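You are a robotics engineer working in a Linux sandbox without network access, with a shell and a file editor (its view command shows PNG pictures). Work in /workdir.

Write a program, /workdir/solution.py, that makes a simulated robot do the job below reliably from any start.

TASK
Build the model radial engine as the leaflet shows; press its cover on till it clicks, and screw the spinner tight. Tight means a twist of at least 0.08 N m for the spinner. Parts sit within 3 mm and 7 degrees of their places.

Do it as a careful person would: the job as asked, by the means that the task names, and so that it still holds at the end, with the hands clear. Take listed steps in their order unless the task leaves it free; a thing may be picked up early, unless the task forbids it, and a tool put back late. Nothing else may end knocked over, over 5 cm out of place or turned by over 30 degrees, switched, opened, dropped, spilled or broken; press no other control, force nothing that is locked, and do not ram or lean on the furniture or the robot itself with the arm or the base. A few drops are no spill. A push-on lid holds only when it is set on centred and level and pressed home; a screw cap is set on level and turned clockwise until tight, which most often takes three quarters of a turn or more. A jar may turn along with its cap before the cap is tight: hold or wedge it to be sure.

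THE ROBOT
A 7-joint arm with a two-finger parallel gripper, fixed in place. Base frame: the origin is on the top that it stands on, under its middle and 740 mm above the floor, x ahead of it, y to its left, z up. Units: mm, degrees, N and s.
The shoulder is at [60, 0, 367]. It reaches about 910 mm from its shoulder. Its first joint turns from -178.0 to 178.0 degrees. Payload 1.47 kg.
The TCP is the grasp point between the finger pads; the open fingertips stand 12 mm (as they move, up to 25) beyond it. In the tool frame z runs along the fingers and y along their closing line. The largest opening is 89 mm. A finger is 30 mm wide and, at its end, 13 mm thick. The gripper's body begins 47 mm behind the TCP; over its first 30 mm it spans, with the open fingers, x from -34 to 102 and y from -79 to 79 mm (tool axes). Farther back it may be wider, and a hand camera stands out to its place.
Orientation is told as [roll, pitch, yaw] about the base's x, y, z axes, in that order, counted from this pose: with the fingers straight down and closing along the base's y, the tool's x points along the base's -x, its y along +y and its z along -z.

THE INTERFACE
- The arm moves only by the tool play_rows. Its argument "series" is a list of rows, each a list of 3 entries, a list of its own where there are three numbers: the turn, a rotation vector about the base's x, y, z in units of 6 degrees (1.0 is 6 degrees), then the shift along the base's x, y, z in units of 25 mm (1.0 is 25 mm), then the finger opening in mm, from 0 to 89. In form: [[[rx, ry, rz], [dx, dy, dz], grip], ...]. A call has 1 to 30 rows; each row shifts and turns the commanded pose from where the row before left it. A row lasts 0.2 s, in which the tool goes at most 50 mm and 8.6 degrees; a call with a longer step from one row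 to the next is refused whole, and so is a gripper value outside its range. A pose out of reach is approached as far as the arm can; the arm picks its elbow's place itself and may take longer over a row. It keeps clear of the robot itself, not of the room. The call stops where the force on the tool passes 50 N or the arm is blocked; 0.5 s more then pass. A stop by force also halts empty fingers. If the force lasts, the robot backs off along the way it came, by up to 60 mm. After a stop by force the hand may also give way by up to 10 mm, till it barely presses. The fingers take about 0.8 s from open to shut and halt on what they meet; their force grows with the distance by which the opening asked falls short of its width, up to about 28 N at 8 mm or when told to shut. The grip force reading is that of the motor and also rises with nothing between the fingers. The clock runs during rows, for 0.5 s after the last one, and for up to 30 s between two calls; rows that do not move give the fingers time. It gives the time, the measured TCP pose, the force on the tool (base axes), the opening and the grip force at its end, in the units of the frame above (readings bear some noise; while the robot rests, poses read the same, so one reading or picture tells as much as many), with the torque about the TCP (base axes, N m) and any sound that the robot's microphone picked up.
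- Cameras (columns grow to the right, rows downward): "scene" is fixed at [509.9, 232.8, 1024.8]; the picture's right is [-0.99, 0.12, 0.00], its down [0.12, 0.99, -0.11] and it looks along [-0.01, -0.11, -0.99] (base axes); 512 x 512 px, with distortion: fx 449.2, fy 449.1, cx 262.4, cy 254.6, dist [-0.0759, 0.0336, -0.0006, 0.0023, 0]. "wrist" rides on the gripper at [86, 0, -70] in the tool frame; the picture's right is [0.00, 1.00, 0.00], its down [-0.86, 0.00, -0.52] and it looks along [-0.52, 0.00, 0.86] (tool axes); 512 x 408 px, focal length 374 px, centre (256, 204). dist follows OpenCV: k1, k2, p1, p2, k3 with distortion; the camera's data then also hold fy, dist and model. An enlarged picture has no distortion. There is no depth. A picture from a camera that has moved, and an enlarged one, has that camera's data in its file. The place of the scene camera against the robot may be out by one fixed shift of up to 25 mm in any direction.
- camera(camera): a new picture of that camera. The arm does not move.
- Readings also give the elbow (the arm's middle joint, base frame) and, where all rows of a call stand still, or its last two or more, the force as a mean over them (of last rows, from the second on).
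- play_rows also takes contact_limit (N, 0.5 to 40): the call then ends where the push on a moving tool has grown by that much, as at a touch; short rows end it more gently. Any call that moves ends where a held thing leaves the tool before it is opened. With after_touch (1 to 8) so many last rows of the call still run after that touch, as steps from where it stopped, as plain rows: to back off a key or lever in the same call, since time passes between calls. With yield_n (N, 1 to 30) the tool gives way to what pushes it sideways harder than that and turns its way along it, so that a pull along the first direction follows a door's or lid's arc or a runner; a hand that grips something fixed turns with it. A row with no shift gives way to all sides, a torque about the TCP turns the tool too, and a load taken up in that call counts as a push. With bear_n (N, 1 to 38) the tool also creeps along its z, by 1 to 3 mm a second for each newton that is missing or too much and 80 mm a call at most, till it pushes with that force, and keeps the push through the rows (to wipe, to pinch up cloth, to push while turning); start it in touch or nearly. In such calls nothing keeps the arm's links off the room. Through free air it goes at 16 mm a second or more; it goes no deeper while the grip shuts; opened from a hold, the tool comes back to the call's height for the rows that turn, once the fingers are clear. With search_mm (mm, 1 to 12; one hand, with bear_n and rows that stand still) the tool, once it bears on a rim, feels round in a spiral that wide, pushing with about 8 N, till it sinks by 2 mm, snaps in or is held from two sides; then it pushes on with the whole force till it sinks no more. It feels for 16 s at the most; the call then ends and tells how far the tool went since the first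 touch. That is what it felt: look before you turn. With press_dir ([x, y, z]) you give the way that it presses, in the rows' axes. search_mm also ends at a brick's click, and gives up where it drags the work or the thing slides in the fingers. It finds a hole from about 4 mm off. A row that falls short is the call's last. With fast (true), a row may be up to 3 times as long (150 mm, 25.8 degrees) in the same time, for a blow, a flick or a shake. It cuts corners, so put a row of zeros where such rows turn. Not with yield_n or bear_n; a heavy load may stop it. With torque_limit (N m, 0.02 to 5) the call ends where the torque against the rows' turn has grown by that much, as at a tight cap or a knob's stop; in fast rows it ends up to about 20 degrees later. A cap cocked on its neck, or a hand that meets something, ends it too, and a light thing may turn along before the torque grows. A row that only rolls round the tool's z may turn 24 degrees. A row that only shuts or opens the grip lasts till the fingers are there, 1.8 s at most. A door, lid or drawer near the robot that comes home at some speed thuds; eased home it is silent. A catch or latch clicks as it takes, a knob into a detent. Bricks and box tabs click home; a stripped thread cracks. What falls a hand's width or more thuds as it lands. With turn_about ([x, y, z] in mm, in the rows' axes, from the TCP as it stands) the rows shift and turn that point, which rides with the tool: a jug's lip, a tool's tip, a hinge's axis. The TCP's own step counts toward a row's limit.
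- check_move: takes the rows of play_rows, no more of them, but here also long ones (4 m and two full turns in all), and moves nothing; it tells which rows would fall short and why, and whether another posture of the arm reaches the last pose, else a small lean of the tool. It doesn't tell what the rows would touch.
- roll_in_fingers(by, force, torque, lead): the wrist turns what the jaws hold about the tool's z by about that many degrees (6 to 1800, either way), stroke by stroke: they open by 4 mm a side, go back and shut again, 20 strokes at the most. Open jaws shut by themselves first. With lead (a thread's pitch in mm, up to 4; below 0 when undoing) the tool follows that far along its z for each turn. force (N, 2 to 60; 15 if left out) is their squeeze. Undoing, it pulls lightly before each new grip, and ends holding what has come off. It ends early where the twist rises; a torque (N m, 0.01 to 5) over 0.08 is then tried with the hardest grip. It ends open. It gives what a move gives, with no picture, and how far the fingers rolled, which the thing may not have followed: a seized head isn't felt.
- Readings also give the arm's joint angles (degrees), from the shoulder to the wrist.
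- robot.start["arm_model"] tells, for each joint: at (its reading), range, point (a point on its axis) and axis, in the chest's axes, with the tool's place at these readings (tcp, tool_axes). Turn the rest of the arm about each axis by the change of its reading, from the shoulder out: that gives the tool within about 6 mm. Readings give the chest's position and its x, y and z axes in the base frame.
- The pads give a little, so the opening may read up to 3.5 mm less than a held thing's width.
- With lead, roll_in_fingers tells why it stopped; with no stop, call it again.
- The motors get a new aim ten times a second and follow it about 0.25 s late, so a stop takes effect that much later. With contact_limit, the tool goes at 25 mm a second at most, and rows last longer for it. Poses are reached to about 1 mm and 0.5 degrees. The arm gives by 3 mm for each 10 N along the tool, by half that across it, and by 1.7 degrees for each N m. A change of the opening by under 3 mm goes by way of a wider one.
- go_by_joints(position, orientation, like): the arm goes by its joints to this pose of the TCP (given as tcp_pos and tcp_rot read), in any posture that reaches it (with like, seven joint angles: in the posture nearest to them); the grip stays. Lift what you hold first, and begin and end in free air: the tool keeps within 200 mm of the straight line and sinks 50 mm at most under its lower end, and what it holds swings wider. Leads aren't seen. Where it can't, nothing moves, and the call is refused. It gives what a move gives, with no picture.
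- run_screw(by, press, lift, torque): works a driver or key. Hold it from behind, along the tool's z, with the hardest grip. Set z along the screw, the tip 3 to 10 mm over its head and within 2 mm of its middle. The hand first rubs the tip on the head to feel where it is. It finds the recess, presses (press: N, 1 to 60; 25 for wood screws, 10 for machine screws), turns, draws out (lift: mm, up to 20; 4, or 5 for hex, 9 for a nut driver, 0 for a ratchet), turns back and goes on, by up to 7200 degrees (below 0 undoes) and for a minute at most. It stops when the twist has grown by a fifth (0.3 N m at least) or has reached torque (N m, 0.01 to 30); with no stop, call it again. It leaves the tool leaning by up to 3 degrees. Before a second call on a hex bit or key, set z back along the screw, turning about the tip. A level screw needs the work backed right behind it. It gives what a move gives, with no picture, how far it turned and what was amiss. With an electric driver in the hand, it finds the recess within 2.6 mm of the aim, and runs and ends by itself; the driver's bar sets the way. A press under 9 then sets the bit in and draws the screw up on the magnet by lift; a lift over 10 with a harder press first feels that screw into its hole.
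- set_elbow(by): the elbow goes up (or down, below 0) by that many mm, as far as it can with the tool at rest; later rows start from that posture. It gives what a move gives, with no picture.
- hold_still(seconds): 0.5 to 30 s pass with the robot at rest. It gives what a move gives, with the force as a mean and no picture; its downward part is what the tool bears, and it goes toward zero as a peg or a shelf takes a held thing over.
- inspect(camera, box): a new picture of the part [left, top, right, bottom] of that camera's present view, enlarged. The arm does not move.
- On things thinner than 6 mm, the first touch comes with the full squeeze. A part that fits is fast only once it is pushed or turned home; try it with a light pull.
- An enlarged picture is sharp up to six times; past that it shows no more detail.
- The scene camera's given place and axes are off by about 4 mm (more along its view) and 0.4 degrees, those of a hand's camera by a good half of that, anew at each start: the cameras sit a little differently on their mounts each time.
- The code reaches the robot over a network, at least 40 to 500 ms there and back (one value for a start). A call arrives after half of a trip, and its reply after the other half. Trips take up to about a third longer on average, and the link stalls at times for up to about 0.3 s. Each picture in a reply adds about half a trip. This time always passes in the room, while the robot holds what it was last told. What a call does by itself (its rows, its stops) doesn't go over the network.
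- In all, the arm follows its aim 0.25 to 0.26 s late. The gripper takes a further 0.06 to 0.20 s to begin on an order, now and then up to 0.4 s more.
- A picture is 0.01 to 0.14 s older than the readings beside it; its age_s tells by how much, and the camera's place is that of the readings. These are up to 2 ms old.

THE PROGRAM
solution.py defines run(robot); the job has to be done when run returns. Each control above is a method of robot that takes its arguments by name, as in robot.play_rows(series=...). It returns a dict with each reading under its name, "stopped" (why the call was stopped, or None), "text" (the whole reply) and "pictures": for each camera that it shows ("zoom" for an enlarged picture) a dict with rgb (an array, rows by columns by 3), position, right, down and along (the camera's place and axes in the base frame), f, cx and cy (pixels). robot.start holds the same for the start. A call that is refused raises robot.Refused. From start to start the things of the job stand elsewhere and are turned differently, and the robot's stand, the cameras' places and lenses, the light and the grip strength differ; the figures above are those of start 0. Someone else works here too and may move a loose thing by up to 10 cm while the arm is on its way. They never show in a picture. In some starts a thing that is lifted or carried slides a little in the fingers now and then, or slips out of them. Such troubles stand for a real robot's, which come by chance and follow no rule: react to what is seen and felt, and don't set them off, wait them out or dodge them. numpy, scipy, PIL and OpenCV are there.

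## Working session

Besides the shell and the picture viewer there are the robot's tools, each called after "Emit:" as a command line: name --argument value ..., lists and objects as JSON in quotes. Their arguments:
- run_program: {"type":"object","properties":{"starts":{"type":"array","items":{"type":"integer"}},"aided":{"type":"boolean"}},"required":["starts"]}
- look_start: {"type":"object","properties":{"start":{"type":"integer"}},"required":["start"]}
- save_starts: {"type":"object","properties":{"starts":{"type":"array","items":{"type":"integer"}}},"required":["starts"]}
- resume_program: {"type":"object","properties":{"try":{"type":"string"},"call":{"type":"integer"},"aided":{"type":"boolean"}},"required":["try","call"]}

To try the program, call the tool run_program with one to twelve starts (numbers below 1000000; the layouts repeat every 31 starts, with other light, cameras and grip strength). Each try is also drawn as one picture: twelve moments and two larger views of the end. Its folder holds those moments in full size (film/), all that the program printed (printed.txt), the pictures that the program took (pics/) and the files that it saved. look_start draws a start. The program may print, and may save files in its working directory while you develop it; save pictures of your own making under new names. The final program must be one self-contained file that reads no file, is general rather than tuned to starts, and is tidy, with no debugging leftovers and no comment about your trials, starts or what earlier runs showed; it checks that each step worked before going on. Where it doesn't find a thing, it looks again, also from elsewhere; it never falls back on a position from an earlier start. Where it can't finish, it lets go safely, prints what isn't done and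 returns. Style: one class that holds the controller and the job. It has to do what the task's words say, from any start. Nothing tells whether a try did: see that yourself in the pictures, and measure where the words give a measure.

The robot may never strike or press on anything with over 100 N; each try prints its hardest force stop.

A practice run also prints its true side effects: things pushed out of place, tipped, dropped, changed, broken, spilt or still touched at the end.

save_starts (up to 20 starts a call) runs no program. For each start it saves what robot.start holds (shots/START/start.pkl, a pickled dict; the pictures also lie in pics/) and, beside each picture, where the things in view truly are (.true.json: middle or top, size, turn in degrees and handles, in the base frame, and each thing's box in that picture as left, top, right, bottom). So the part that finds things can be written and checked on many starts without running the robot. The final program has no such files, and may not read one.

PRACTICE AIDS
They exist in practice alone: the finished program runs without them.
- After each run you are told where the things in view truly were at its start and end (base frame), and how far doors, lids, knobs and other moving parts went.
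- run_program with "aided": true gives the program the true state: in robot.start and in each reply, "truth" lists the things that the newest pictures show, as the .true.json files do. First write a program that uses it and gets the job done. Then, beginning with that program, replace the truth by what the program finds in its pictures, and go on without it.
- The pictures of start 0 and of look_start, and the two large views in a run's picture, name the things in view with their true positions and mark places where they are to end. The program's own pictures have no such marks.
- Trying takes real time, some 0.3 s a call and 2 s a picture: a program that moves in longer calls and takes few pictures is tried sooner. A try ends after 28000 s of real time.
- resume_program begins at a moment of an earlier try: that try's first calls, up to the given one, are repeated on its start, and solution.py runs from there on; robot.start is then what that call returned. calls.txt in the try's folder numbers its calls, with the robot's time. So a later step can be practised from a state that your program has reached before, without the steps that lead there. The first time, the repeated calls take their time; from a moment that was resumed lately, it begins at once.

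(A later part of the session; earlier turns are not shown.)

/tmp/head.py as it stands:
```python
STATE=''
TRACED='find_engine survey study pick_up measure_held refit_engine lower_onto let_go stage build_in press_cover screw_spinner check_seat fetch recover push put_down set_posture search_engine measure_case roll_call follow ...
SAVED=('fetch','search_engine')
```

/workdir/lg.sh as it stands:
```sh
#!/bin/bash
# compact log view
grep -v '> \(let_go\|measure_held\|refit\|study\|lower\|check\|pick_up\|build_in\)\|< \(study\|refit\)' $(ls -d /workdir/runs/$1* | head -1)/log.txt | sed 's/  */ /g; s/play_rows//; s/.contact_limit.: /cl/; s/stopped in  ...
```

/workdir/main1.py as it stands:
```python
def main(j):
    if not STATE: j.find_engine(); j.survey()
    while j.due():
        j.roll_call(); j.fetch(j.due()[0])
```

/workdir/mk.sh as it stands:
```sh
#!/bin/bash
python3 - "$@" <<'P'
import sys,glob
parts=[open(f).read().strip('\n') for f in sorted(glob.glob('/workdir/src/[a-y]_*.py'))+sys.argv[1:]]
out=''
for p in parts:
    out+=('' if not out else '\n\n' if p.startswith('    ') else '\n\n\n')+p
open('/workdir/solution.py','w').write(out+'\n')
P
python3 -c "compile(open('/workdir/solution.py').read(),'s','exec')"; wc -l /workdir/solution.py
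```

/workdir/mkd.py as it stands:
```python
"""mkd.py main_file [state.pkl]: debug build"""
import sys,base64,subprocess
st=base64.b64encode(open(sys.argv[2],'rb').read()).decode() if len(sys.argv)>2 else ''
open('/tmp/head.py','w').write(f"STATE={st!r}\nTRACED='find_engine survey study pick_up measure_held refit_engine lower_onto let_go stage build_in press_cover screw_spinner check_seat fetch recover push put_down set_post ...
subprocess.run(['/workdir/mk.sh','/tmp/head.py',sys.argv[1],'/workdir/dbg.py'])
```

```bash
cd /workdir && python3 mkd.py main1.py
```

```text
2109 /workdir/solution.py
```

Emit:
run_program --starts '[195,217,218,219,220,221,223,225,227,229,230,232]'

```text
start 195: the program ran to its end; ended at 1605 s after 732 calls; force stops 0; side effects: none; picture: runs/046_start195/film.png
truly, at the start (base frame, mm): exhaust ring middle [758.0, -23.0, 13.0], turned -81.0 degrees; finned cylinder middle [158.0, 322.0, 11.0], turned 56.0 degrees; finned cylinder middle [157.0, 239.0, 17.0], turned 137.0 degrees; finned cylinder middle [205.0, 181.0, 21.0], turned 1.0 degrees; finned cylinder middle [336.0, 295.0, 21.0], turned 27.0 degrees; finned cylinder middle [288.0, 161.0, 21.0], turned 138.0 degrees; finned cylinder middle [176.0, 107.0, 21.0], turned -86.0 degrees; finned cylinder middle [238.0, 65.0, 21.0], turned 162.0 degrees; ignition ring middle [482.0, 284.0, 16.0], turned 5.0 degrees; large gear middle [573.0, 279.0, 15.0], turned 96.0 degrees; small gear middle [658.0, 148.0, 15.0], turned -39.0 degrees; small gear middle [366.0, 106.0, 15.0], turned 61.0 degrees; small gear middle [750.0, 261.0, 15.0], turned 142.0 degrees; gear housing middle [754.0, 102.0, 22.0], turned 112.0 degrees; propeller middle [280.0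, 13.0, 16.0], turned -180.0 degrees; hub plate middle [476.0, 35.0, 19.0], turned -180.0 degrees
truly, at the end (base frame, mm): exhaust ring middle [471.0, 170.0, 32.0], turned 180.0 degrees; finned cylinder middle [510.0, 138.0, 56.0], turned -39.0 degrees; finned cylinder middle [449.0, 216.0, 56.0], turned 116.0 degrees; finned cylinder middle [493.0, 216.0, 56.0], turned 64.0 degrees; finned cylinder middle [520.0, 182.0, 56.0], turned 13.0 degrees; finned cylinder middle [431.0, 139.0, 56.0], turned -141.0 degrees; finned cylinder middle [471.0, 119.0, 56.0], turned -90.0 degrees; finned cylinder middle [421.0, 181.0, 56.0], turned 167.0 degrees; ignition ring middle [470.0, 170.0, 75.0], turned 1.0 degrees; gear housing middle [471.0, 170.0, 88.0], turned 127.0 degrees; propeller middle [471.0, 170.0, 105.0], turned -179.0 degrees; hub plate middle [470.0, 171.0, 112.0], turned 106.0 degrees; crankcase cover middle [470.0, 170.0, 77.0], turned 180.0 degrees; spinner middle [470.0, 170.0, 128.0], turned -77.0 degrees; crankcase middle [470.0, 170.0, 68.0], turned 180.0 degrees; engine kit board middle [470.0, 145.0, 9.0], turned 180.0 degrees
the fingers missed the cylinder; trying again
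built 18 robot t 1603.5 real 3111 calls 732

start 217: the program ran to its end; ended at 1213 s after 633 calls; force stops 0; side effects: none; picture: runs/046_start217/film.png
truly, at the start (base frame, mm): exhaust ring middle [774.0, -77.0, 16.0], turned 169.0 degrees; finned cylinder middle [486.0, 175.0, 21.0], turned 170.0 degrees; finned cylinder middle [243.0, -38.0, 21.0], turned 33.0 degrees; finned cylinder middle [454.0, 235.0, 11.0], turned 164.0 degrees; finned cylinder middle [365.0, 10.0, 21.0], turned -29.0 degrees; finned cylinder middle [330.0, 72.0, 21.0], turned 167.0 degrees; ignition ring middle [594.0, 207.0, 16.0], turned -167.0 degrees; large gear middle [653.0, -113.0, 15.0], turned -135.0 degrees; small gear middle [407.0, 184.0, 15.0], turned 51.0 degrees; small gear middle [437.0, 132.0, 15.0], turned 147.0 degrees; small gear middle [673.0, -68.0, 15.0], turned -165.0 degrees; gear housing middle [683.0, 111.0, 22.0], turned 90.0 degrees; propeller middle [330.0, -87.0, 16.0], turned 180.0 degrees; hub plate middle [526.0, -65.0, 19.0], turned 180.0 degrees; crankcase cover middle [796.0, 46.0, 21.0], turned 65.0 degrees; spinner middle [609.0, -84.0, 24.0], turned -149.0 degrees
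truly, at the end (base frame, mm): exhaust ring middle [520.0, 71.0, 32.0], turned -180.0 degrees; finned cylinder middle [471.0, 81.0, 56.0], turned 167.0 degrees; finned cylinder middle [543.0, 116.0, 56.0], turned 64.0 degrees; finned cylinder middle [481.0, 38.0, 56.0], turned -142.0 degrees; finned cylinder middle [570.0, 82.0, 56.0], turned 13.0 degrees; finned cylinder middle [560.0, 39.0, 56.0], turned -39.0 degrees; finned cylinder middle [499.0, 116.0, 56.0], turned 116.0 degrees; finned cylinder middle [521.0, 19.0, 56.0], turned -90.0 degrees; ignition ring middle [521.0, 70.0, 75.0], turned 180.0 degrees; gear housing middle [520.0, 70.0, 88.0], turned 89.0 degrees; propeller middle [521.0, 70.0, 105.0], turned -179.0 degrees; hub plate middle [521.0, 70.0, 112.0], turned -146.0 degrees; crankcase cover middle [520.0, 70.0, 77.0], turned 60.0 degrees; spinner middle [520.0, 70.0, 128.0], turned -117.0 degrees; crankcase middle [520.0, 70.0, 68.0], turned 180.0 degrees; engine kit board middle [520.0, 45.0, 9.0], turned 180.0 degrees
built 18 robot t 1211.8 real 2286 calls 633

start 218: the program ran to its end; ended at 1318 s after 697 calls; force stops 0; side effects: none; picture: runs/046_start218/film.png
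truly, at the start (base frame, mm): exhaust ring middle [839.0, 26.0, 13.0], turned -47.0 degrees; finned cylinder middle [413.0, 137.0, 21.0], turned 103.0 degrees; finned cylinder middle [428.0, 277.0, 11.0], turned 173.0 degrees; finned cylinder middle [317.0, 199.0, 21.0], turned -51.0 degrees; finned cylinder middle [494.0, 237.0, 21.0], turned 64.0 degrees; finned cylinder middle [245.0, 232.0, 21.0], turned 161.0 degrees; finned cylinder middle [314.0, 117.0, 21.0], turned -167.0 degrees; finned cylinder middle [221.0, 63.0, 21.0], turned -10.0 degrees; ignition ring middle [825.0, 185.0, 15.0], turned 101.0 degrees; large gear middle [617.0, 273.0, 5.0], turned -19.0 degrees; small gear middle [491.0, -59.0, 15.0], turned 158.0 degrees; small gear middle [556.0, 206.0, 15.0], turned 157.0 degrees; small gear middle [608.0, 227.0, 15.0], turned -114.0 degrees; gear housing middle [720.0, 213.0, 22.0], turned -180.0 degrees; propeller middle [330.0, -37.0, 16.0], turned -180.0 degrees; hub plate middle [526.0, -15.0, 19.0], turned -180.0 degrees
truly, at the end (base frame, mm): exhaust ring middle [521.0, 120.0, 32.0], turned -180.0 degrees; finned cylinder middle [480.0, 88.0, 56.0], turned -141.0 degrees; finned cylinder middle [497.0, 165.0, 56.0], turned 116.0 degrees; finned cylinder middle [519.0, 69.0, 56.0], turned -90.0 degrees; finned cylinder middle [569.0, 132.0, 56.0], turned 13.0 degrees; finned cylinder middle [470.0, 131.0, 56.0], turned 167.0 degrees; finned cylinder middle [559.0, 88.0, 56.0], turned -39.0 degrees; finned cylinder middle [542.0, 165.0, 56.0], turned 64.0 degrees; ignition ring middle [521.0, 120.0, 75.0], turned -180.0 degrees; gear housing middle [520.0, 120.0, 88.0], turned -178.0 degrees; propeller middle [520.0, 120.0, 105.0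], turned 179.0 degrees; hub plate middle [520.0, 120.0, 112.0], turned -143.0 degrees; crankcase cover middle [520.0, 120.0, 77.0], turned 180.0 degrees; spinner middle [520.0, 120.0, 128.0], turned -10.0 degrees; crankcase middle [520.0, 120.0, 68.0], turned 180.0 degrees; engine kit board middle [520.0, 95.0, 9.0], turned 180.0 degrees
built 18 robot t 1317.6 real 2689 calls 697

start 219: the program ran to its end; ended at 1796 s after 816 calls; force stops 0; side effects: none; picture: runs/046_start219/film.png
truly, at the start (base frame, mm): exhaust ring middle [692.0, -53.0, 16.0], turned 180.0 degrees; finned cylinder middle [379.0, 3.0, 21.0], turned -67.0 degrees; finned cylinder middle [179.0, 26.0, 21.0], turned 100.0 degrees; finned cylinder middle [356.0, 126.0, 21.0], turned -55.0 degrees; finned cylinder middle [509.0, 188.0, 21.0], turned -65.0 degrees; finned cylinder middle [159.0, 122.0, 17.0], turned 163.0 degrees; finned cylinder middle [307.0, 223.0, 11.0], turned 19.0 degrees; finned cylinder middle [462.0, -146.0, 11.0], turned 8.0 degrees; ignition ring middle [794.0, 65.0, 12.0], turned -80.0 degrees; large gear middle [393.0, 188.0, 15.0], turned 86.0 degrees; small gear middle [670.0, 187.0, 15.0], turned 55.0 degrees; small gear middle [807.0, -27.0, 5.0], turned 170.0 degrees; small gear middle [620.0, 168.0, 15.0], turned -7.0 degrees; gear housing middle [761.0, 196.0, 19.0], turned -38.0 degrees; propeller middle [280.0, -87.0, 16.0], turned 180.0 degrees; hub plate middle [476.0, -65.0, 19.0], turned 180.0 degrees
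truly, at the end (base frame, mm): exhaust ring middle [471.0, 70.0, 32.0], turned 180.0 degrees; finned cylinder middle [431.0, 38.0, 56.0], turned -141.0 degrees; finned cylinder middle [448.0, 116.0, 56.0], turned 116.0 degrees; finned cylinder middle [471.0, 19.0, 56.0], turned -90.0 degrees; finned cylinder middle [421.0, 81.0, 56.0], turned 167.0 degrees; finned cylinder middle [492.0, 116.0, 56.0], turned 64.0 degrees; finned cylinder middle [520.0, 81.0, 56.0], turned 13.0 degrees; finned cylinder middle [510.0, 39.0, 56.0], turned -38.0 degrees; ignition ring middle [470.0, 70.0, 75.0], turned -2.0 degrees; gear housing middle [471.0, 70.0, 88.0], turned -52.0 degrees; propeller middle [471.0, 70.0, 105.0], turned 179.0 degrees; hub plate middle [471.0, 70.0, 112.0], turned -136.0 degrees; crankcase cover middle [470.0, 70.0, 77.0], turned 180.0 degrees; spinner middle [470.0, 70.0, 128.0], turned 28.0 degrees; crankcase middle [470.0, 70.0, 68.0], turned -180.0 degrees; engine kit board middle [470.0, 45.0, 9.0], turned 180.0 degrees
the arm was stopped (stopped in row 1: the held thing left the tool; the commanded pose is now the measured one); trying again
the ignition ring has slid in the fingers; trying again
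built 18 robot t 1794.6 real 3576 calls 816

start 220: the program ran to its end; ended at 1177 s after 656 calls; force stops 0; side effects: none; picture: runs/046_start220/film.png
truly, at the start (base frame, mm): exhaust ring middle [692.0, -53.0, 16.0], turned -180.0 degrees; finned cylinder middle [574.0, 197.0, 21.0], turned -122.0 degrees; finned cylinder middle [565.0, 69.0, 21.0], turned 71.0 degrees; finned cylinder middle [498.0, 178.0, 21.0], turned -82.0 degrees; finned cylinder middle [247.0, 136.0, 21.0], turned 17.0 degrees; finned cylinder middle [389.0, -94.0, 21.0], turned -11.0 degrees; finned cylinder middle [163.0, 82.0, 19.0], turned -33.0 degrees; finned cylinder middle [256.0, 223.0, 17.0], turned -78.0 degrees; ignition ring middle [702.0, 67.0, 16.0], turned -180.0 degrees; large gear middle [330.0, 54.0, 15.0], turned -40.0 degrees; small gear middle [600.0, 148.0, 15.0], turned -92.0 degrees; small gear middle [293.0, 18.0, 15.0], turned -12.0 degrees; small gear middle [674.0, 222.0, 5.0], turned -129.0 degrees; gear housing middle [753.0, 159.0, 22.0], turned 140.0 degrees; propeller middle [275.0, -41.0, 16.0], turned 178.0 degrees; hub plate middle [476.0, -65.0, 19.0], turned -180.0 degrees
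truly, at the end (base frame, mm): exhaust ring middle [471.0, 70.0, 32.0], turned -180.0 degrees; finned cylinder middle [448.0, 115.0, 56.0], turned 116.0 degrees; finned cylinder middle [430.0, 38.0, 56.0], turned -141.0 degrees; finned cylinder middle [421.0, 81.0, 56.0], turned 167.0 degrees; finned cylinder middle [510.0, 38.0, 56.0], turned -39.0 degrees; finned cylinder middle [520.0, 82.0, 56.0], turned 13.0 degrees; finned cylinder middle [492.0, 116.0, 56.0], turned 64.0 degrees; finned cylinder middle [470.0, 19.0, 56.0], turned -90.0 degrees; ignition ring middle [470.0, 69.0, 75.0], turned 180.0 degrees; gear housing middle [470.0, 69.0, 88.0], turned 140.0 degrees; propeller middle [470.0, 70.0, 105.0], turned -180.0 degrees; hub plate middle [470.0, 70.0, 112.0], turned -78.0 degrees; crankcase cover middle [470.0, 70.0, 77.0], turned 180.0 degrees; spinner middle [470.0, 70.0, 128.0], turned 150.0 degrees; crankcase middle [470.0, 70.0, 68.0], turned 180.0 degrees; engine kit board middle [470.0, 45.0, 9.0], turned 180.0 degrees
built 18 robot t 1176.3 real 2407 calls 656

start 221: the program ran to its end; ended at 1760 s after 839 calls; force stops 0; side effects: none; picture: runs/046_start221/film.png
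truly, at the start (base frame, mm): exhaust ring middle [759.0, 128.0, 16.0], turned 177.0 degrees; finned cylinder middle [564.0, 386.0, 21.0], turned 18.0 degrees; finned cylinder middle [266.0, 431.0, 11.0], turned -35.0 degrees; finned cylinder middle [251.0, 348.0, 21.0], turned 148.0 degrees; finned cylinder middle [172.0, 283.0, 21.0], turned 15.0 degrees; finned cylinder middle [183.0, 202.0, 21.0], turned -93.0 degrees; finned cylinder middle [447.0, 374.0, 21.0], turned -98.0 degrees; finned cylinder middle [342.0, 428.0, 11.0], turned -55.0 degrees; ignition ring middle [702.0, 267.0, 16.0], turned 180.0 degrees; large gear middle [584.0, 198.0, 15.0], turned -135.0 degrees; small gear middle [795.0, 344.0, 5.0], turned 48.0 degrees; small gear middle [386.0, 172.0, 15.0], turned -64.0 degrees; small gear middle [546.0, 204.0, 15.0], turned 166.0 degrees; gear housing middle [676.0, 417.0, 19.0], turned 99.0 degrees; propeller middle [280.0, 113.0, 16.0], turned 180.0 degrees; hub plate middle [476.0, 135.0, 19.0], turned 180.0 degrees
truly, at the end (base frame, mm): exhaust ring middle [470.0, 270.0, 32.0], turned -180.0 degrees; finned cylinder middle [493.0, 316.0, 56.0], turned 64.0 degrees; finned cylinder middle [448.0, 316.0, 56.0], turned 116.0 degrees; finned cylinder middle [470.0, 220.0, 56.0], turned -90.0 degrees; finned cylinder middle [510.0, 239.0, 56.0], turned -39.0 degrees; finned cylinder middle [421.0, 281.0, 56.0], turned 167.0 degrees; finned cylinder middle [431.0, 239.0, 56.0], turned -141.0 degrees; finned cylinder middle [520.0, 281.0, 56.0], turned 13.0 degrees; ignition ring middle [471.0, 270.0, 75.0], turned 180.0 degrees; gear housing middle [471.0, 271.0, 88.0], turned 84.0 degrees; propeller middle [471.0, 270.0, 105.0],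 turned -177.0 degrees; hub plate middle [470.0, 271.0, 112.0], turned -130.0 degrees; crankcase cover middle [470.0, 270.0, 77.0], turned 180.0 degrees; spinner middle [470.0, 270.0, 128.0], turned 68.0 degrees; crankcase middle [470.0, 270.0, 68.0], turned 180.0 degrees; engine kit board middle [470.0, 245.0, 9.0], turned 180.0 degrees
the arm was stopped (stopped in row 7: the held thing left the tool; the commanded pose is now the measured one); trying again
the fingers missed the small gear; trying again
the small gear does not sit in its place; trying again
built 18 robot t 1759.3 real 3320 calls 839

start 223: the program ran to its end; ended at 1502 s after 756 calls; force stops 0; side effects: none; picture: runs/046_start223/film.png
truly, at the start (base frame, mm): exhaust ring middle [642.0, 97.0, 16.0], turned -180.0 degrees; finned cylinder middle [204.0, 115.0, 21.0], turned -42.0 degrees; finned cylinder middle [476.0, 348.0, 21.0], turned 69.0 degrees; finned cylinder middle [390.0, 50.0, 21.0], turned -90.0 degrees; finned cylinder middle [122.0, 318.0, 21.0], turned 126.0 degrees; finned cylinder middle [183.0, 264.0, 21.0], turned -116.0 degrees; finned cylinder middle [192.0, 384.0, 11.0], turned -39.0 degrees; finned cylinder middle [345.0, 116.0, 21.0], turned -10.0 degrees; ignition ring middle [722.0, 277.0, 16.0], turned -90.0 degrees; large gear middle [524.0, 387.0, 5.0], turned -51.0 degrees; small gear middle [277.0, 198.0, 15.0], turned 86.0 degrees; small gear middle [312.0, 157.0, 15.0], turned 160.0 degrees; small gear middle [565.0, 276.0, 15.0], turned 156.0 degrees; gear housing middle [602.0, 344.0, 22.0], turned 101.0 degrees; propeller middle [230.0, 63.0, 16.0], turned -180.0 degrees; hub plate middle [426.0, 85.0, 19.0],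 turned -180.0 degrees
truly, at the end (base frame, mm): exhaust ring middle [421.0, 220.0, 32.0], turned 180.0 degrees; finned cylinder middle [460.0, 188.0, 56.0], turned -39.0 degrees; finned cylinder middle [470.0, 231.0, 56.0], turned 13.0 degrees; finned cylinder middle [398.0, 265.0, 56.0], turned 116.0 degrees; finned cylinder middle [443.0, 265.0, 56.0], turned 64.0 degrees; finned cylinder middle [420.0, 169.0, 56.0], turned -90.0 degrees; finned cylinder middle [381.0, 188.0, 56.0], turned -141.0 degrees; finned cylinder middle [371.0, 231.0, 56.0], turned 167.0 degrees; ignition ring middle [421.0, 220.0, 75.0], turned 0.0 degrees; gear housing middle [420.0, 219.0, 88.0], turned 100.0 degrees; propeller middle [420.0, 220.0, 105.0], turned 178.0 degrees; hub plate middle [421.0, 220.0, 112.0], turned 165.0 degrees; crankcase cover middle [421.0, 220.0, 77.0], turned -179.0 degrees; spinner middle [421.0, 220.0, 128.0], turned -31.0 degrees; crankcase middle [421.0, 220.0, 68.0], turned 180.0 degrees; engine kit board middle [420.0, 195.0, 9.0], turned 180.0 degrees
the cylinder is not where it was; trying again
built 18 robot t 1501.8 real 3141 calls 756

start 225: the program ran to its end; ended at 1280 s after 743 calls; force stops 0; side effects: none; picture: runs/046_start225/film.png
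truly, at the start (base frame, mm): exhaust ring middle [727.0, 27.0, 16.0], turned 6.0 degrees; finned cylinder middle [290.0, 304.0, 21.0], turned -102.0 degrees; finned cylinder middle [569.0, 111.0, 21.0], turned -3.0 degrees; finned cylinder middle [353.0, 74.0, 21.0], turned -79.0 degrees; finned cylinder middle [418.0, 64.0, 21.0], turned 148.0 degrees; finned cylinder middle [252.0, 140.0, 21.0], turned -176.0 degrees; finned cylinder middle [196.0, 90.0, 21.0], turned -95.0 degrees; finned cylinder middle [264.0, 69.0, 21.0], turned -42.0 degrees; ignition ring middle [755.0, 178.0, 16.0], turned 44.0 degrees; large gear middle [730.0, 336.0, 5.0], turned 41.0 degrees; small gear middle [593.0, 204.0, 15.0], turned 102.0 degrees; small gear middle [612.0, 303.0, 15.0], turned 153.0 degrees; small gear middle [379.0, 324.0, 5.0], turned 148.0 degrees; gear housing middle [486.0, 298.0, 22.0], turned -134.0 degrees; propeller middle [280.0, 13.0, 16.0], turned -180.0 degrees; hub plate middle [476.0, 35.0, 19.0], turned -180.0 degrees
truly, at the end (base frame, mm): exhaust ring middle [471.0, 170.0, 32.0], turned 1.0 degrees; finned cylinder middle [430.0, 138.0, 56.0], turned -141.0 degrees; finned cylinder middle [519.0, 182.0, 56.0], turned 13.0 degrees; finned cylinder middle [470.0, 120.0, 56.0], turned -90.0 degrees; finned cylinder middle [447.0, 216.0, 56.0], turned 116.0 degrees; finned cylinder middle [421.0, 182.0, 56.0], turned 167.0 degrees; finned cylinder middle [510.0, 139.0, 56.0], turned -38.0 degrees; finned cylinder middle [492.0, 216.0, 56.0], turned 64.0 degrees; ignition ring middle [470.0, 170.0, 75.0], turned 1.0 degrees; gear housing middle [469.0, 171.0, 88.0], turned -148.0 degrees; propeller middle [470.0, 170.0, 105.0], turned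 180.0 degrees; hub plate middle [470.0, 171.0, 112.0], turned -99.0 degrees; crankcase cover middle [470.0, 170.0, 77.0], turned 60.0 degrees; spinner middle [470.0, 170.0, 128.0], turned 80.0 degrees; crankcase middle [470.0, 170.0, 68.0], turned -180.0 degrees; engine kit board middle [470.0, 145.0, 9.0], turned 180.0 degrees
the fingers missed the cylinder; trying again
the small gear is not where it was; trying again
the fingers missed the hub plate; trying again
built 18 robot t 1279.5 real 2649 calls 743

start 227: the program ran to its end; ended at 1441 s after 764 calls; force stops 0; side effects: none; picture: runs/046_start227/film.png
truly, at the start (base frame, mm): exhaust ring middle [757.0, -23.0, 13.0], turned -93.0 degrees; finned cylinder middle [402.0, 256.0, 21.0], turned 16.0 degrees; finned cylinder middle [183.0, 256.0, 21.0], turned 147.0 degrees; finned cylinder middle [426.0, 9.0, 21.0], turned -112.0 degrees; finned cylinder middle [630.0, 44.0, 21.0], turned -114.0 degrees; finned cylinder middle [289.0, 96.0, 21.0], turned -157.0 degrees; finned cylinder middle [474.0, 284.0, 21.0], turned 31.0 degrees; finned cylinder middle [324.0, 8.0, 21.0], turned 16.0 degrees; ignition ring middle [795.0, 166.0, 13.0], turned -166.0 degrees; large gear middle [399.0, 313.0, 10.0], turned -22.0 degrees; small gear middle [452.0, 338.0, 5.0], turned -46.0 degrees; small gear middle [490.0, 89.0, 15.0], turned -95.0 degrees; small gear middle [351.0, 59.0, 15.0], turned -25.0 degrees; gear housing middle [639.0, 319.0, 18.0], turned -67.0 degrees; propeller middle [174.0, 68.0, 16.0], turned 89.0 degrees; hub plate middle [476.0, 35.0, 19.0], turned 180.0 degrees
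truly, at the end (base frame, mm): exhaust ring middle [470.0, 170.0, 32.0], turned 0.0 degrees; finned cylinder middle [448.0, 216.0, 56.0], turned 116.0 degrees; finned cylinder middle [469.0, 119.0, 56.0], turned -90.0 degrees; finned cylinder middle [420.0, 181.0, 56.0], turned 167.0 degrees; finned cylinder middle [430.0, 139.0, 56.0], turned -141.0 degrees; finned cylinder middle [509.0, 138.0, 56.0], turned -39.0 degrees; finned cylinder middle [519.0, 182.0, 56.0], turned 13.0 degrees; finned cylinder middle [492.0, 216.0, 56.0], turned 64.0 degrees; ignition ring middle [469.0, 170.0, 75.0], turned -180.0 degrees; gear housing middle [470.0, 170.0, 88.0], turned -128.0 degrees; propeller middle [470.0, 171.0, 105.0], turned 180.0 degrees; hub plate middle [470.0, 170.0, 112.0], turned 123.0 degrees; crankcase cover middle [470.0, 170.0, 77.0], turned 180.0 degrees; spinner middle [470.0, 170.0, 128.0], turned 83.0 degrees; crankcase middle [470.0, 170.0, 68.0], turned 180.0 degrees; engine kit board middle [470.0, 145.0, 9.0], turned 180.0 degrees
the arm was stopped (stopped in row 8: the arm was blocked (arm near the robot's body); the commanded pose is now the measured one); trying again
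built 18 robot t 1441.0 real 2968 calls 764

start 229: the program ran to its end; ended at 1719 s after 843 calls; force stops 0; side effects: none; picture: runs/046_start229/film.png
truly, at the start (base frame, mm): exhaust ring middle [812.0, -124.0, 12.0], turned -111.0 degrees; finned cylinder middle [414.0, -9.0, 21.0], turned -173.0 degrees; finned cylinder middle [422.0, 70.0, 21.0], turned -64.0 degrees; finned cylinder middle [421.0, 225.0, 11.0], turned -20.0 degrees; finned cylinder middle [537.0, 204.0, 21.0], turned 149.0 degrees; finned cylinder middle [210.0, 128.0, 18.0], turned -154.0 degrees; finned cylinder middle [360.0, 154.0, 21.0], turned -31.0 degrees; finned cylinder middle [400.0, -97.0, 21.0], turned -139.0 degrees; ignition ring middle [830.0, 56.0, 15.0], turned 12.0 degrees; large gear middle [507.0, -123.0, 10.0], turned -82.0 degrees; small gear middle [834.0, 179.0, 7.0], turned -89.0 degrees; small gear middle [335.0, 202.0, 15.0], turned -179.0 degrees; small gear middle [726.0, 48.0, 15.0], turned -18.0 degrees; gear housing middle [748.0, 154.0, 22.0], turned -77.0 degrees; propeller middle [280.0, -116.0, 15.0], turned -92.0 degrees; hub plate middle [526.0, -65.0, 19.0], turned -180.0 degrees
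truly, at the end (base frame, mm): exhaust ring middle [520.0, 71.0, 32.0], turned 0.0 degrees; finned cylinder middle [498.0, 116.0, 56.0], turned 116.0 degrees; finned cylinder middle [560.0, 39.0, 56.0], turned -39.0 degrees; finned cylinder middle [480.0, 39.0, 56.0], turned -141.0 degrees; finned cylinder middle [470.0, 82.0, 56.0], turned 167.0 degrees; finned cylinder middle [542.0, 116.0, 56.0], turned 64.0 degrees; finned cylinder middle [520.0, 20.0, 56.0], turned -90.0 degrees; finned cylinder middle [569.0, 81.0, 56.0], turned 13.0 degrees; ignition ring middle [520.0, 71.0, 75.0], turned 0.0 degrees; gear housing middle [519.0, 70.0, 88.0], turned -77.0 degrees; propeller middle [520.0, 71.0, 105.0], turned 0.0 degrees; hub plate middle [520.0, 71.0, 112.0], turned -164.0 degrees; crankcase cover middle [520.0, 71.0, 77.0], turned -180.0 degrees; spinner middle [520.0, 71.0, 128.0], turned 117.0 degrees; crankcase middle [520.0, 71.0, 68.0], turned 180.0 degrees; engine kit board middle [520.0, 45.0, 9.0], turned 180.0 degrees
the fingers met something at the large gear; trying again
the fingers missed the hub plate; trying again
built 18 robot t 1718.4 real 3258 calls 843

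start 230: the program ran to its end; ended at 1516 s after 770 calls; force stops 0; side effects: none; picture: runs/046_start230/film.png
truly, at the start (base frame, mm): exhaust ring middle [822.0, 41.0, 16.0], turned -173.0 degrees; finned cylinder middle [535.0, 321.0, 11.0], turned -173.0 degrees; finned cylinder middle [311.0, 189.0, 21.0], turned -170.0 degrees; finned cylinder middle [359.0, 321.0, 17.0], turned -81.0 degrees; finned cylinder middle [477.0, 34.0, 21.0], turned 77.0 degrees; finned cylinder middle [279.0, 311.0, 19.0], turned -63.0 degrees; finned cylinder middle [442.0, 300.0, 21.0], turned -103.0 degrees; finned cylinder middle [185.0, 259.0, 11.0], turned -84.0 degrees; ignition ring middle [841.0, 226.0, 13.0], turned 11.0 degrees; large gear middle [384.0, 261.0, 15.0], turned -40.0 degrees; small gear middle [622.0, 325.0, 5.0], turned -101.0 degrees; small gear middle [779.0, 124.0, 15.0], turned -167.0 degrees; small gear middle [607.0, 188.0, 15.0], turned -142.0 degrees; gear housing middle [708.0, 298.0, 22.0], turned -8.0 degrees; propeller middle [377.0, 62.0, 16.0], turned 56.0 degrees; hub plate middle [526.0, 35.0, 19.0], turned -180.0 degrees
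truly, at the end (base frame, mm): exhaust ring middle [519.0, 169.0, 32.0], turned -179.0 degrees; finned cylinder middle [498.0, 215.0, 56.0], turned 116.0 degrees; finned cylinder middle [520.0, 119.0, 56.0], turned -90.0 degrees; finned cylinder middle [481.0, 138.0, 56.0], turned -141.0 degrees; finned cylinder middle [570.0, 180.0, 56.0], turned 13.0 degrees; finned cylinder middle [471.0, 180.0, 56.0], turned 167.0 degrees; finned cylinder middle [543.0, 215.0, 56.0], turned 64.0 degrees; finned cylinder middle [560.0, 138.0, 56.0], turned -39.0 degrees; ignition ring middle [520.0, 170.0, 75.0], turned -1.0 degrees; gear housing middle [520.0, 169.0, 88.0], turned -8.0 degrees; propeller middle [520.0, 169.0, 105.0], turned 0.0 degrees; hub plate middle [520.0, 169.0, 112.0], turned -130.0 degrees; crankcase cover middle [520.0, 169.0, 77.0], turned 60.0 degrees; spinner middle [520.0, 169.0, 128.0], turned 118.0 degrees; crankcase middle [520.0, 169.0, 68.0], turned 180.0 degrees; engine kit board middle [520.0, 145.0, 9.0], turned 180.0 degrees
built 18 robot t 1515.3 real 3167 calls 770

start 232: the program ran to its end; ended at 1470 s after 774 calls; force stops 0; side effects: none; picture: runs/046_start232/film.png
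truly, at the start (base frame, mm): exhaust ring middle [732.0, 83.0, 16.0], turned 3.0 degrees; finned cylinder middle [663.0, 268.0, 21.0], turned 82.0 degrees; finned cylinder middle [356.0, 96.0, 21.0], turned -41.0 degrees; finned cylinder middle [317.0, 241.0, 21.0], turned 75.0 degrees; finned cylinder middle [598.0, 37.0, 21.0], turned -98.0 degrees; finned cylinder middle [231.0, 331.0, 11.0], turned -17.0 degrees; finned cylinder middle [379.0, 321.0, 11.0], turned -17.0 degrees; finned cylinder middle [297.0, 343.0, 11.0], turned 4.0 degrees; ignition ring middle [828.0, 243.0, 14.0], turned 98.0 degrees; large gear middle [356.0, 157.0, 15.0], turned 177.0 degrees; small gear middle [719.0, -10.0, 15.0], turned 116.0 degrees; small gear middle [606.0, 217.0, 15.0], turned 155.0 degrees; small gear middle [436.0, 156.0, 15.0], turned -36.0 degrees; gear housing middle [735.0, 239.0, 22.0], turned 9.0 degrees; propeller middle [269.0, 75.0, 16.0], turned 78.0 degrees; hub plate middle [526.0, 35.0, 19.0], turned -180.0 degrees
truly, at the end (base frame, mm): exhaust ring middle [520.0, 169.0, 32.0], turned 0.0 degrees; finned cylinder middle [520.0, 119.0, 56.0], turned -90.0 degrees; finned cylinder middle [471.0, 182.0, 56.0], turned 167.0 degrees; finned cylinder middle [570.0, 181.0, 56.0], turned 13.0 degrees; finned cylinder middle [481.0, 138.0, 56.0], turned -141.0 degrees; finned cylinder middle [560.0, 139.0, 56.0], turned -39.0 degrees; finned cylinder middle [498.0, 216.0, 56.0], turned 116.0 degrees; finned cylinder middle [543.0, 215.0, 56.0], turned 64.0 degrees; ignition ring middle [520.0, 169.0, 75.0], turned 0.0 degrees; gear housing middle [520.0, 170.0, 88.0], turned 23.0 degrees; propeller middle [520.0, 170.0, 105.0], turned 1.0 degrees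; hub plate middle [520.0, 170.0, 112.0], turned -149.0 degrees; crankcase cover middle [520.0, 170.0, 77.0], turned 60.0 degrees; spinner middle [520.0, 170.0, 128.0], turned -156.0 degrees; crankcase middle [520.0, 170.0, 68.0], turned 180.0 degrees; engine kit board middle [520.0, 145.0, 9.0], turned 180.0 degrees
the cylinder is not where it was; trying again
built 18 robot t 1469.4 real 3132 calls 774
```

```bash
cd /workdir && python3 an.py 046 12; grep -n "blocked" -B12 -A8 runs/046_start227/log.txt | cut -c1-220
```

```text
046_start195 stages 3 postures 3 Fmax 5.9 714 spinner
     116 cylinder: pick_up ('the fingers missed the cylinder') w 31.0 [285.4, 165.3, 38.2]
     180 cylinder: NOTE slid measure_held True
046_start217 stages 0 postures 2 Fmax 9.3 613 spinner
     335 cover: fit refit_engine 2 d [ 0.15 -0.13 0. ] [0. 0. 1.69] m 0.16
046_start218 stages 3 postures 4 Fmax 4.9 200 cylinder
     108 cylinder: NOTE slid measure_held True
046_start219 stages 7 postures 5 Fmax 8.7 796 spinner
     238 cylinder: NOTE slid measure_held True
     361 locate cylinder [161.41 123.68 5.88] yaw 158.4 tilt 23.4 m 0.21 off [6.94 7.79 2.29] sunk 1.72 green
     361 cylinder: NOTE tumbled cylinder [163.83 124.51 7.69] yaw 163.1 tilt 25.0 m 0.34 off [9.08 8.61 3.98] sunk -0.6
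     443 cover: fit refit_engine 2 d [-0.59 -0.28 0. ] [-0. -0. 0.31] m 0.15
     461 ignition ring: stage ('the arm was stopped (stopped in row 1: the held thing left the tool)') w 0.0 [771.3, 38.8, 95.4]
     480 ignition ring: NOTE lumps ignition ring [] [299, 1273]
     497 ignition ring: NOTE slid measure_held True
     497 ignition ring: build_in ('the ignition ring has slid in the fingers') w 75.4 [473.2, 72.5, 108.1]
     498 ignition ring: > put_down
046_start220 stages 1 postures 3 Fmax 8.0 571 propeller
     269 cylinder: NOTE no more plans_for cylinder [167.31 80.74 9.75] yaw -34.2 tilt 19.2 t0.7
046_start221 stages 3 postures 6 Fmax 8.4 818 spinner
     129 cylinder: NOTE slid measure_held True
     272 cylinder: build_in ('the arm was stopped (stopped in row 7: the held thing left the tool)') w 10.0 [508.9, 335.3, 119.1]
     294 cylinder: NOTE lumps cylinder [] [8777, 9368]
     457 cover: fit refit_engine 2 d [-0.1 -0.07 0. ] [ 0. 0. -1.61] m 0.16
     569 small gear: pick_up ('the fingers missed the small gear') w 24.9 [790.9, 342.8, 32.0]
     618 small gear: SEAT [ 0.07 -0.16 2.4 ] yaw -0.0 tilt 0.5 [0.33] False 0
     618 small gear: check_seat ('the small gear does not sit in its place') w 89.0 [467.3, 295.8, 253.0]
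     618 small gear: build_in ('the small gear does not sit in its place') w 89.0 [467.3, 295.8, 253.0]
     624 small gear: NOTE elbow room 29 [ 42. -45. 2. 150. 1. 74. 42.]
     643 small gear: NOTE lumps small gear [array([-12., -11., 73.])] [6038, 3211]
     649 small gear: NOTE stranded [-0.75 -0.53 0.43] yaw 3.9 tilt 2.8 [0.32] True 0.99
046_start223 stages 4 postures 4 Fmax 8.6 735 spinner
     267 cylinder: pick_up ('the cylinder is not where it was') w 30.4 [180.4, 257.0, 97.3]
     381 cylinder: short 1.7
     589 locate large gear [524.28 386.62 0.81] yaw -2.8 tilt 0.4 m 0.31 off [ 0.48 -0.13 0.3 ] sunk -0.78 gr
046_start225 stages 1 postures 2 Fmax 7.0 722 spinner
     152 cylinder: pick_up ('the fingers missed the cylinder') w 30.5 [414.9, 66.7, 38.5]
     388 cover: fit refit_engine 2 d [ 0.15 -0.09 -0. ] [-0. -0. 0.13] m 0.16
     388 cover: fit refit_engine 2 d [ 0.15 -0.09 -0. ] [-0. -0. 0.12] m 0.16
     388 cover: fit refit_engine 2 d [ 0.1 -0.09 -0. ] [ 0. -0. -1.39] m 0.15
     427 locate small gear [378.71 322.87 0.28] yaw 2.1 tilt 1.0 m 0.29 off [-0.06 0.92 0.09] sunk -0.16 gree
     653 hub plate: pick_up ('the fingers missed the hub plate') w 37.0 [472.8, 34.6, 44.2]
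046_start227 stages 4 postures 2 Fmax 10.4 746 spinner
     113 cylinder: short 1.7
     478 small gear: short 1.6
     592 propeller: NOTE no more plans_for propeller [173.44 67.72 10.04] yaw 89.6 tilt 0.6 t0.6
     592 propeller: NOTE no more skewed_plans propeller [173.44 67.72 10.04] yaw 89.6 tilt 0.6 t1.3
     594 propeller: > push propeller 
     605 propeller: NOTE no more plans_for propeller [182.53 67.32 10.14] yaw 84.6 tilt 0.7 t0.3
     605 propeller: NOTE no more skewed_plans propeller [182.53 67.32 10.14] yaw 84.6 tilt 0.7 t1.9
     607 propeller: > push propeller 
     618 propeller: NOTE no more plans_for propeller [194.14 63.25 10.14] yaw 89.2 tilt 0.6 t0.7
     646 propeller: pick_up ("the arm was stopped (stopped in row 8: the arm was blocked (arm near the robot's body))") w 23.6 [31
     647 propeller: > put_down
046_start229 stages 6 postures 4 Fmax 7.9 521 small gear
     55 exhaust ring: NOTE slid measure_held True
     57 exhaust ring: short 2.5
     77 exhaust ring: NOTE slid measure_held True
     428 cover: fit refit_engine 2 d [-0.32 -0.3 -0. ] [-0. 0. 0.12] m 0.16
     428 cover: fit refit_engine 2 d [-0.32 -0.25 -0. ] [-0. 0. 0.11] m 0.16
     428 cover: fit refit_engine 2 d [-0.24 -0.35 0. ] [-0. -0. 0.15] m 0.14
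     449 ignition ring: short 1.9
     623 large gear: pick_up ('the fingers met something at the large gear') w 29.6 [507.9, -133.7, 39.9]
     757 hub plate: pick_up ('the fingers missed the hub plate') w 36.5 [525.5, -66.3, 43.2]
     777 hub plate: NOTE tumbled hub plate [536.11 -65.16 14.62] yaw 10.6 tilt 26.1 m 0.54 off [-2.08 0.82 -2.47] sunk 1
046_start230 stages 5 postures 4 Fmax 6.4 750 spinner
     77 locate cylinder [431.79 309.79 13.4 ] yaw 75.2 tilt 91.5 m 0.17 off [-20.92 12.47 -7.51] sunk 4.68 g
     77 cylinder: NOTE tumbled cylinder [429.36 307.89 24.56] yaw -104.1 tilt 122.7 m 0.31 off [-22. 8.57 -1.79] sunk 
046_start232 stages 4 postures 4 Fmax 7.5 683 propeller
     101 cylinder: pick_up ('the cylinder is not where it was') w 31.0 [597.1, 33.6, 97.6]
     124 cylinder: NOTE lumps cylinder [] [673, 11788]
     370 cylinder: short 2.8
     566 locate small gear [719.46 -10.02 10.22] yaw 7.7 tilt 2.0 m 0.30 off [-0.07 0.07 0.27] sunk 0.02 gree
520-[ 630 1098.7]        play_rows 15 {'contact_limit': 6} |  p [317.4, 49.7, 39.2] F [-0.8, -0.3, 2.5] w 24.1 
521-[ 630 1098.7]      < lower_onto 0.2796815777595878
522-[ 630 1098.7]      > let_go
523-[ 633 1104.3]    > study propeller
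524-[ 639 1110.7]      locate propeller [309.2   46.84   9.23] yaw 173.1 tilt 0.7 m 0.70 off [ 1.44  1.42 -0.78] sunk 0.92 green 0.0
525-[ 639 1110.7]      tumbled: same
526-[ 639 1110.7]    < study True
527-[ 639 1110.7]    plan plan propeller seat cost 0.6 (0.6) w23.9 o11 [254.  11.  37.   1.  -0. 175.] [443.  23. 126.   0.   0. 170.] tcp [ 0.   0.  27.1] t0.3
528-[ 641 1143.7]    > pick_up propeller 
529-[ 642 1143.7]      fit go_in 1 d [ 0.37  0.32 -0.11] [-0.04 -0.15  0.05] m 0.74
530-[ 642 1143.7]      fit go_in 3 d [ 0.18  0.18 -0.47] [ 0.01 -0.1   0.03] m 0.69
531-[ 645 1150.5]      play_rows 2 {} |  p [310.0, 47.0, 35.6] F [0.9, 0.5, -0.2] w 23.6 mean force: [0.02, -0.07, 0.42]
532:[ 646 1152.9]      play_rows 9 {} | stopped in row 8: the arm was blocked (a p [310.3, 45.9, 76.3] F [-0.5, 0.1, -0.9] w 23.6 stops so far: 1
533:[ 646 1152.9]      !! pick_up RuntimeError("the arm was stopped (stopped in row 8: the arm was blocked (arm near the robot's body); the commanded pose is now the measured one)") w 23.6 [310.3, 45.9, 76.3]
534-[ 646 1152.9]    > recover
535-[ 647 1154.6]      > put_down
536-[ 647 1154.6]        > stage 
537-[ 650 1160.5]          play_rows 2 {'contact_limit': 4} |  p [672.2, 89.1, 71.5] F [-0.7, 0.1, 0.0] w 23.6 stops so far: 1
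538-[ 650 1160.5]          > measure_held
539-[ 651 1160.5]          hfit [-0.77 -0.05 -0.17] [-0.03  0.02 -0.  ] 0.66 [142, 145, 136, 69, 72, 71, 75, 74, 68]
540-[ 651 1160.5]          > lower_onto  34.850208244609874 10
541-[ 652 1165.8]            play_rows 15 {'contact_limit': 6} |  p [674.8, 88.7, 51.7] F [0.6, -1.5, 0.4] w 23.4 stops so far: 1
```

View /workdir/runs/046_start227/film.png

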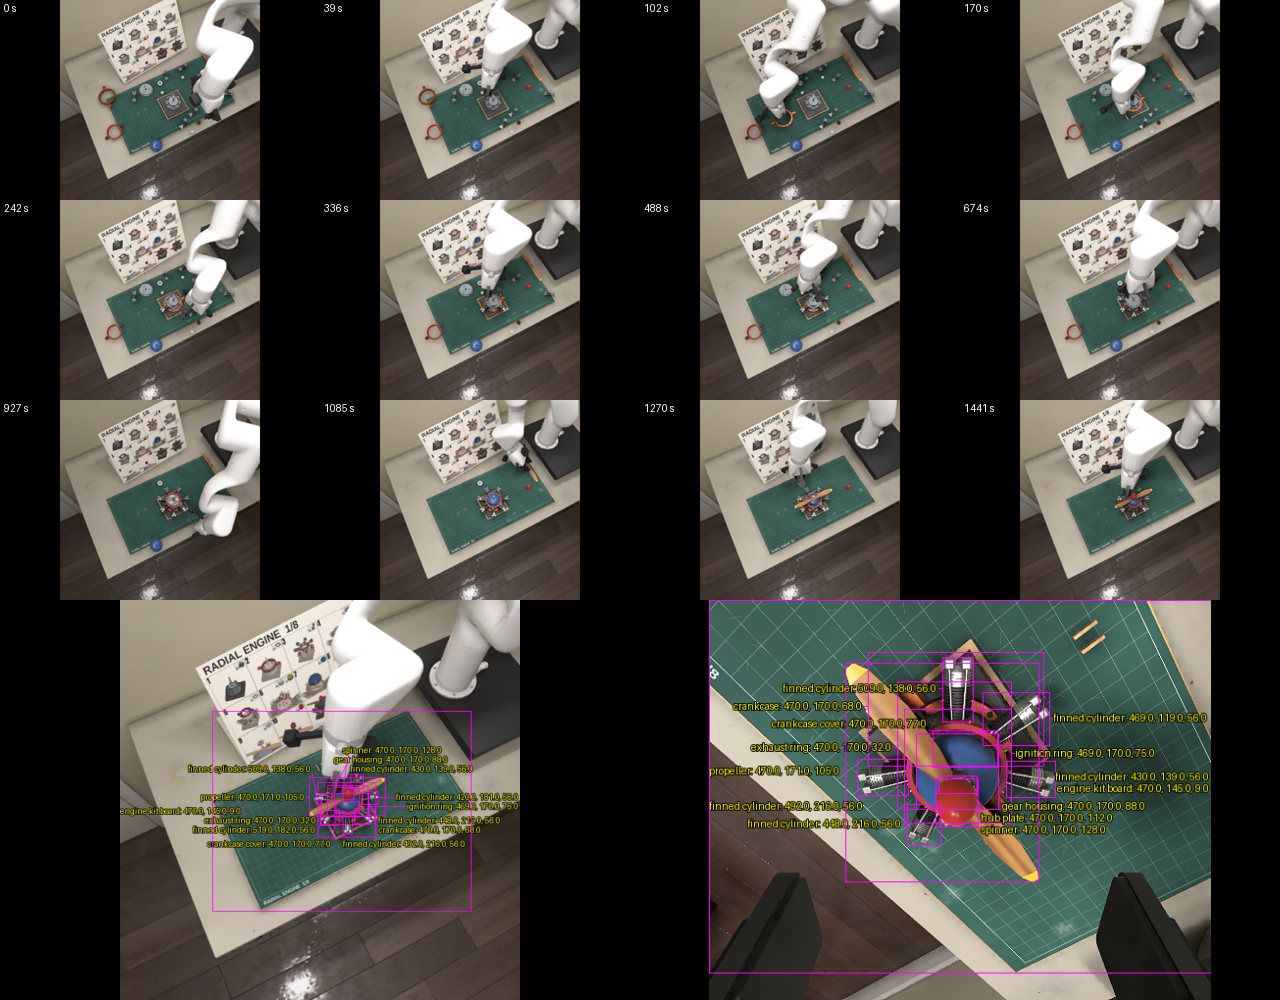

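```bash
cd /workdir && ./lg.sh 046_start229 200 | awk -F'[][ ]+' '$2>=742 && $2<=800' | cut -c1-200; echo; ./lg.sh 046_start225 200 | awk -F'[][ ]+' '$2>=640 && $2<=690' | cut -c1-200
```

```text
[744 1470.8] fit refit_engine 2 d [-0.09 0.34 -0.] [0. -0. 0.04] m 0.29
[744 1470.8] SEAT [0.27 -0.14 -0.1] yaw -0.0 tilt 0.2 [0.67] True 0
[744 1470.8] > roll_call
[744 1470.8] > fetch hub plate
[750 1485.2] locate hub plate [525.74 -64.84 16.55] yaw -16.7 tilt 2.6 m 0.66 off [-0.45 0.2 -0.5] sunk -5.97 green 0.03
[750 1485.2] plan plan hub plate seat cost 1.1 (1.0) w25.8 o11 [470. -8. 43. 3. -1. 96.] [465. 9. 136. 0. 0. 186.] tcp [0. 0. 26.1] t1.1
[753 1491.6] fit go_in 1 d [-0.18 0.37 -0.02] [-0.14 0.05 0.02] m 0.51
[753 1491.6] fit go_in 3 d [-0.04 0.01 0.05] [-0.61 -0.02 0.] m 0.57
[756 1498.8]  2 {} | p [526.8, -66.4, 45.2] F [2.1, -0.8, 2.3] w 16.3 mean force: [0.76, 0.0, 2.01]
[757 1500.4]  2 {} | p [525.5, -66.3, 43.2] F [0.0, 0.4, 0.1] w 36.5 mean force: [0.55, -0.11, 0.79]
[757 1500.4] !! pick_up RuntimeError('the fingers missed the hub plate') w 36.5 [525.5, -66.3, 43.2]
[757 1500.4] > recover
[758 1503.1] > survey
[771 1515.3] > follow_mat 
[771 1515.3] spinn 339,-6 t1 m81; hub p 539,-66 t12 m41
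[777 1532.3] locate hub plate [535.71 -65.39 13.57] yaw -0.0 tilt 17.3 m 0.47 off [-2.77 0.67 -3.4] sunk 0.25 green 0.1
[777 1532.3] NOTE tumbled hub plate [536.11 -65.16 14.62] yaw 10.6 tilt 26.1 m 0.54 off [-2.08 0.82 -2.47] sunk 1.05 green 0.04
[777 1532.3] plan plan hub plate seat cost 1.5 (1.4) w25.8 o11 [488. -8. 41. -2. 26. 182.] [460. 9. 136. 0. 0. 186.] tcp [5. 0. 26.1] t0.5
[780 1542.4] fit go_in 1 d [-0.05 0.03 -0.06] [0.02 -0.08 -0.21] m 0.58
[780 1542.4] fit go_in 3 d [-0.25 0.02 -0.21] [-0.15 -0.04 0.07] m 0.52
[783 1549.5]  2 {} | p [543.1, -66.0, 41.2] F [-0.4, -1.0, -0.6] w 25.9 mean force: [-0.28, 0.01, -0.03]
[784 1552.1] picked w 25.9 [-27 50 27 87 -21 75 12]
[787 1556.1]  2 {cl4} | p [515.3, 69.6, 162.0] F [0.8, 0.3, -0.6] w 25.9 
[788 1556.1] hfit [-1.22 -0.19 0.01] [-0.01 -0. 0.03] 0.39 [75, 75]
[789 1556.1] fit refit_engine 1 d [0.24 -0.29 -0.] [0. -0. -0.05] m 0.49
[793 1564.2]  13 {cl6} | p [515.4, 69.5, 136.2] F [-1.4, -1.2, 3.0] w 25.9 
[793 1564.2] < lower_onto 0.3423225088848909

[640 1037.0] fit refit_engine 2 d [-0.05 -0.31 -0.] [-0. -0. -0.03] m 0.27
[640 1037.0] SEAT [-0.31 0.06 0.03] yaw -0.2 tilt 0.4 [0.62] True 0
[640 1037.0] > roll_call
[640 1037.0] > fetch hub plate
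[646 1050.4] locate hub plate [476.14 34.37 17.2] yaw 3.0 tilt 1.9 m 0.56 off [-0.27 0.87 0.41] sunk -6.75 green 0.0
[646 1050.4] plan plan hub plate seat cost 0.8 (0.7) w25.8 o11 [417. 5. 43. 0. -2. 268.] [443. 22. 136. -0. -0. 173.] tcp [0. 0. 26.1] t0.6
[649 1055.6] fit go_in 1 d [-0.07 0.09 -0.03] [0.17 -0.01 0.06] m 0.59
[649 1055.6] fit go_in 3 d [-0.07 0.03 -0.14] [0.34 0.02 0.] m 0.56
[652 1062.3]  2 {} | stopped in row 2: the held thing left th p [472.9, 34.5, 44.3] F [-1.6, 0.1, 1.9] w 15.7 mean force: [-0.92, 0.03, 1.17]
[653 1063.7]  2 {} | p [472.8, 34.6, 44.2] F [-0.5, 1.0, 0.1] w 37.0 mean force: [-0.32, 0.13, 0.03]
[653 1063.7] !! pick_up RuntimeError('the fingers missed the hub plate') w 37.0 [472.8, 34.6, 44.2]
[653 1063.7] > recover
[654 1066.2] > survey
[667 1077.1] > follow_mat 
[667 1077.1] hub p 469,35 t2 m82; spinn 183,194 t3 m67
[673 1092.8] locate hub plate [468.72 35.58 16.57] yaw 2.3 tilt 1.9 m 0.55 off [-0.49 0.47 -0.66] sunk -6.13 green 0.0
[673 1092.8] plan plan hub plate seat cost 0.7 (0.7) w25.8 o11 [410. 5. 43. 1. -1. 117.] [443. 22. 136. -0. -0. 173.] tcp [0. 0. 26.1] t0.5
[676 1097.1] fit go_in 1 d [0.05 -0.19 -0.04] [-0.08 -0.05 -0.04] m 0.56
[676 1097.1] fit go_in 3 d [-0.05 -0.04 -0.22] [-0.03 0.11 -0.] m 0.54
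[679 1103.6]  2 {} | p [467.5, 34.9, 43.4] F [-0.2, -0.1, -0.5] w 25.6 mean force: [-0.02, 0.07, 0.06]
[680 1105.9] picked w 25.6 [-23 17 25 142 -15 22 73]
[683 1110.5]  2 {cl4} | p [468.6, 169.2, 161.8] F [0.5, -0.4, -0.8] w 25.6 
[684 1110.5] hfit [-1.03 -0.91 -0.01] [0.12 -0.88 -0.01] 0.42 [81, 93]
[685 1110.5] fit refit_engine 1 d [0.1 0.42 -0.] [0. -0. 0.02] m 0.41
[688 1116.9]  14 {cl6} | p [470.7, 169.7, 136.5] F [0.3, 0.1, 0.7] w 25.6 
[688 1116.9] < lower_onto -0.16746266452331326
```

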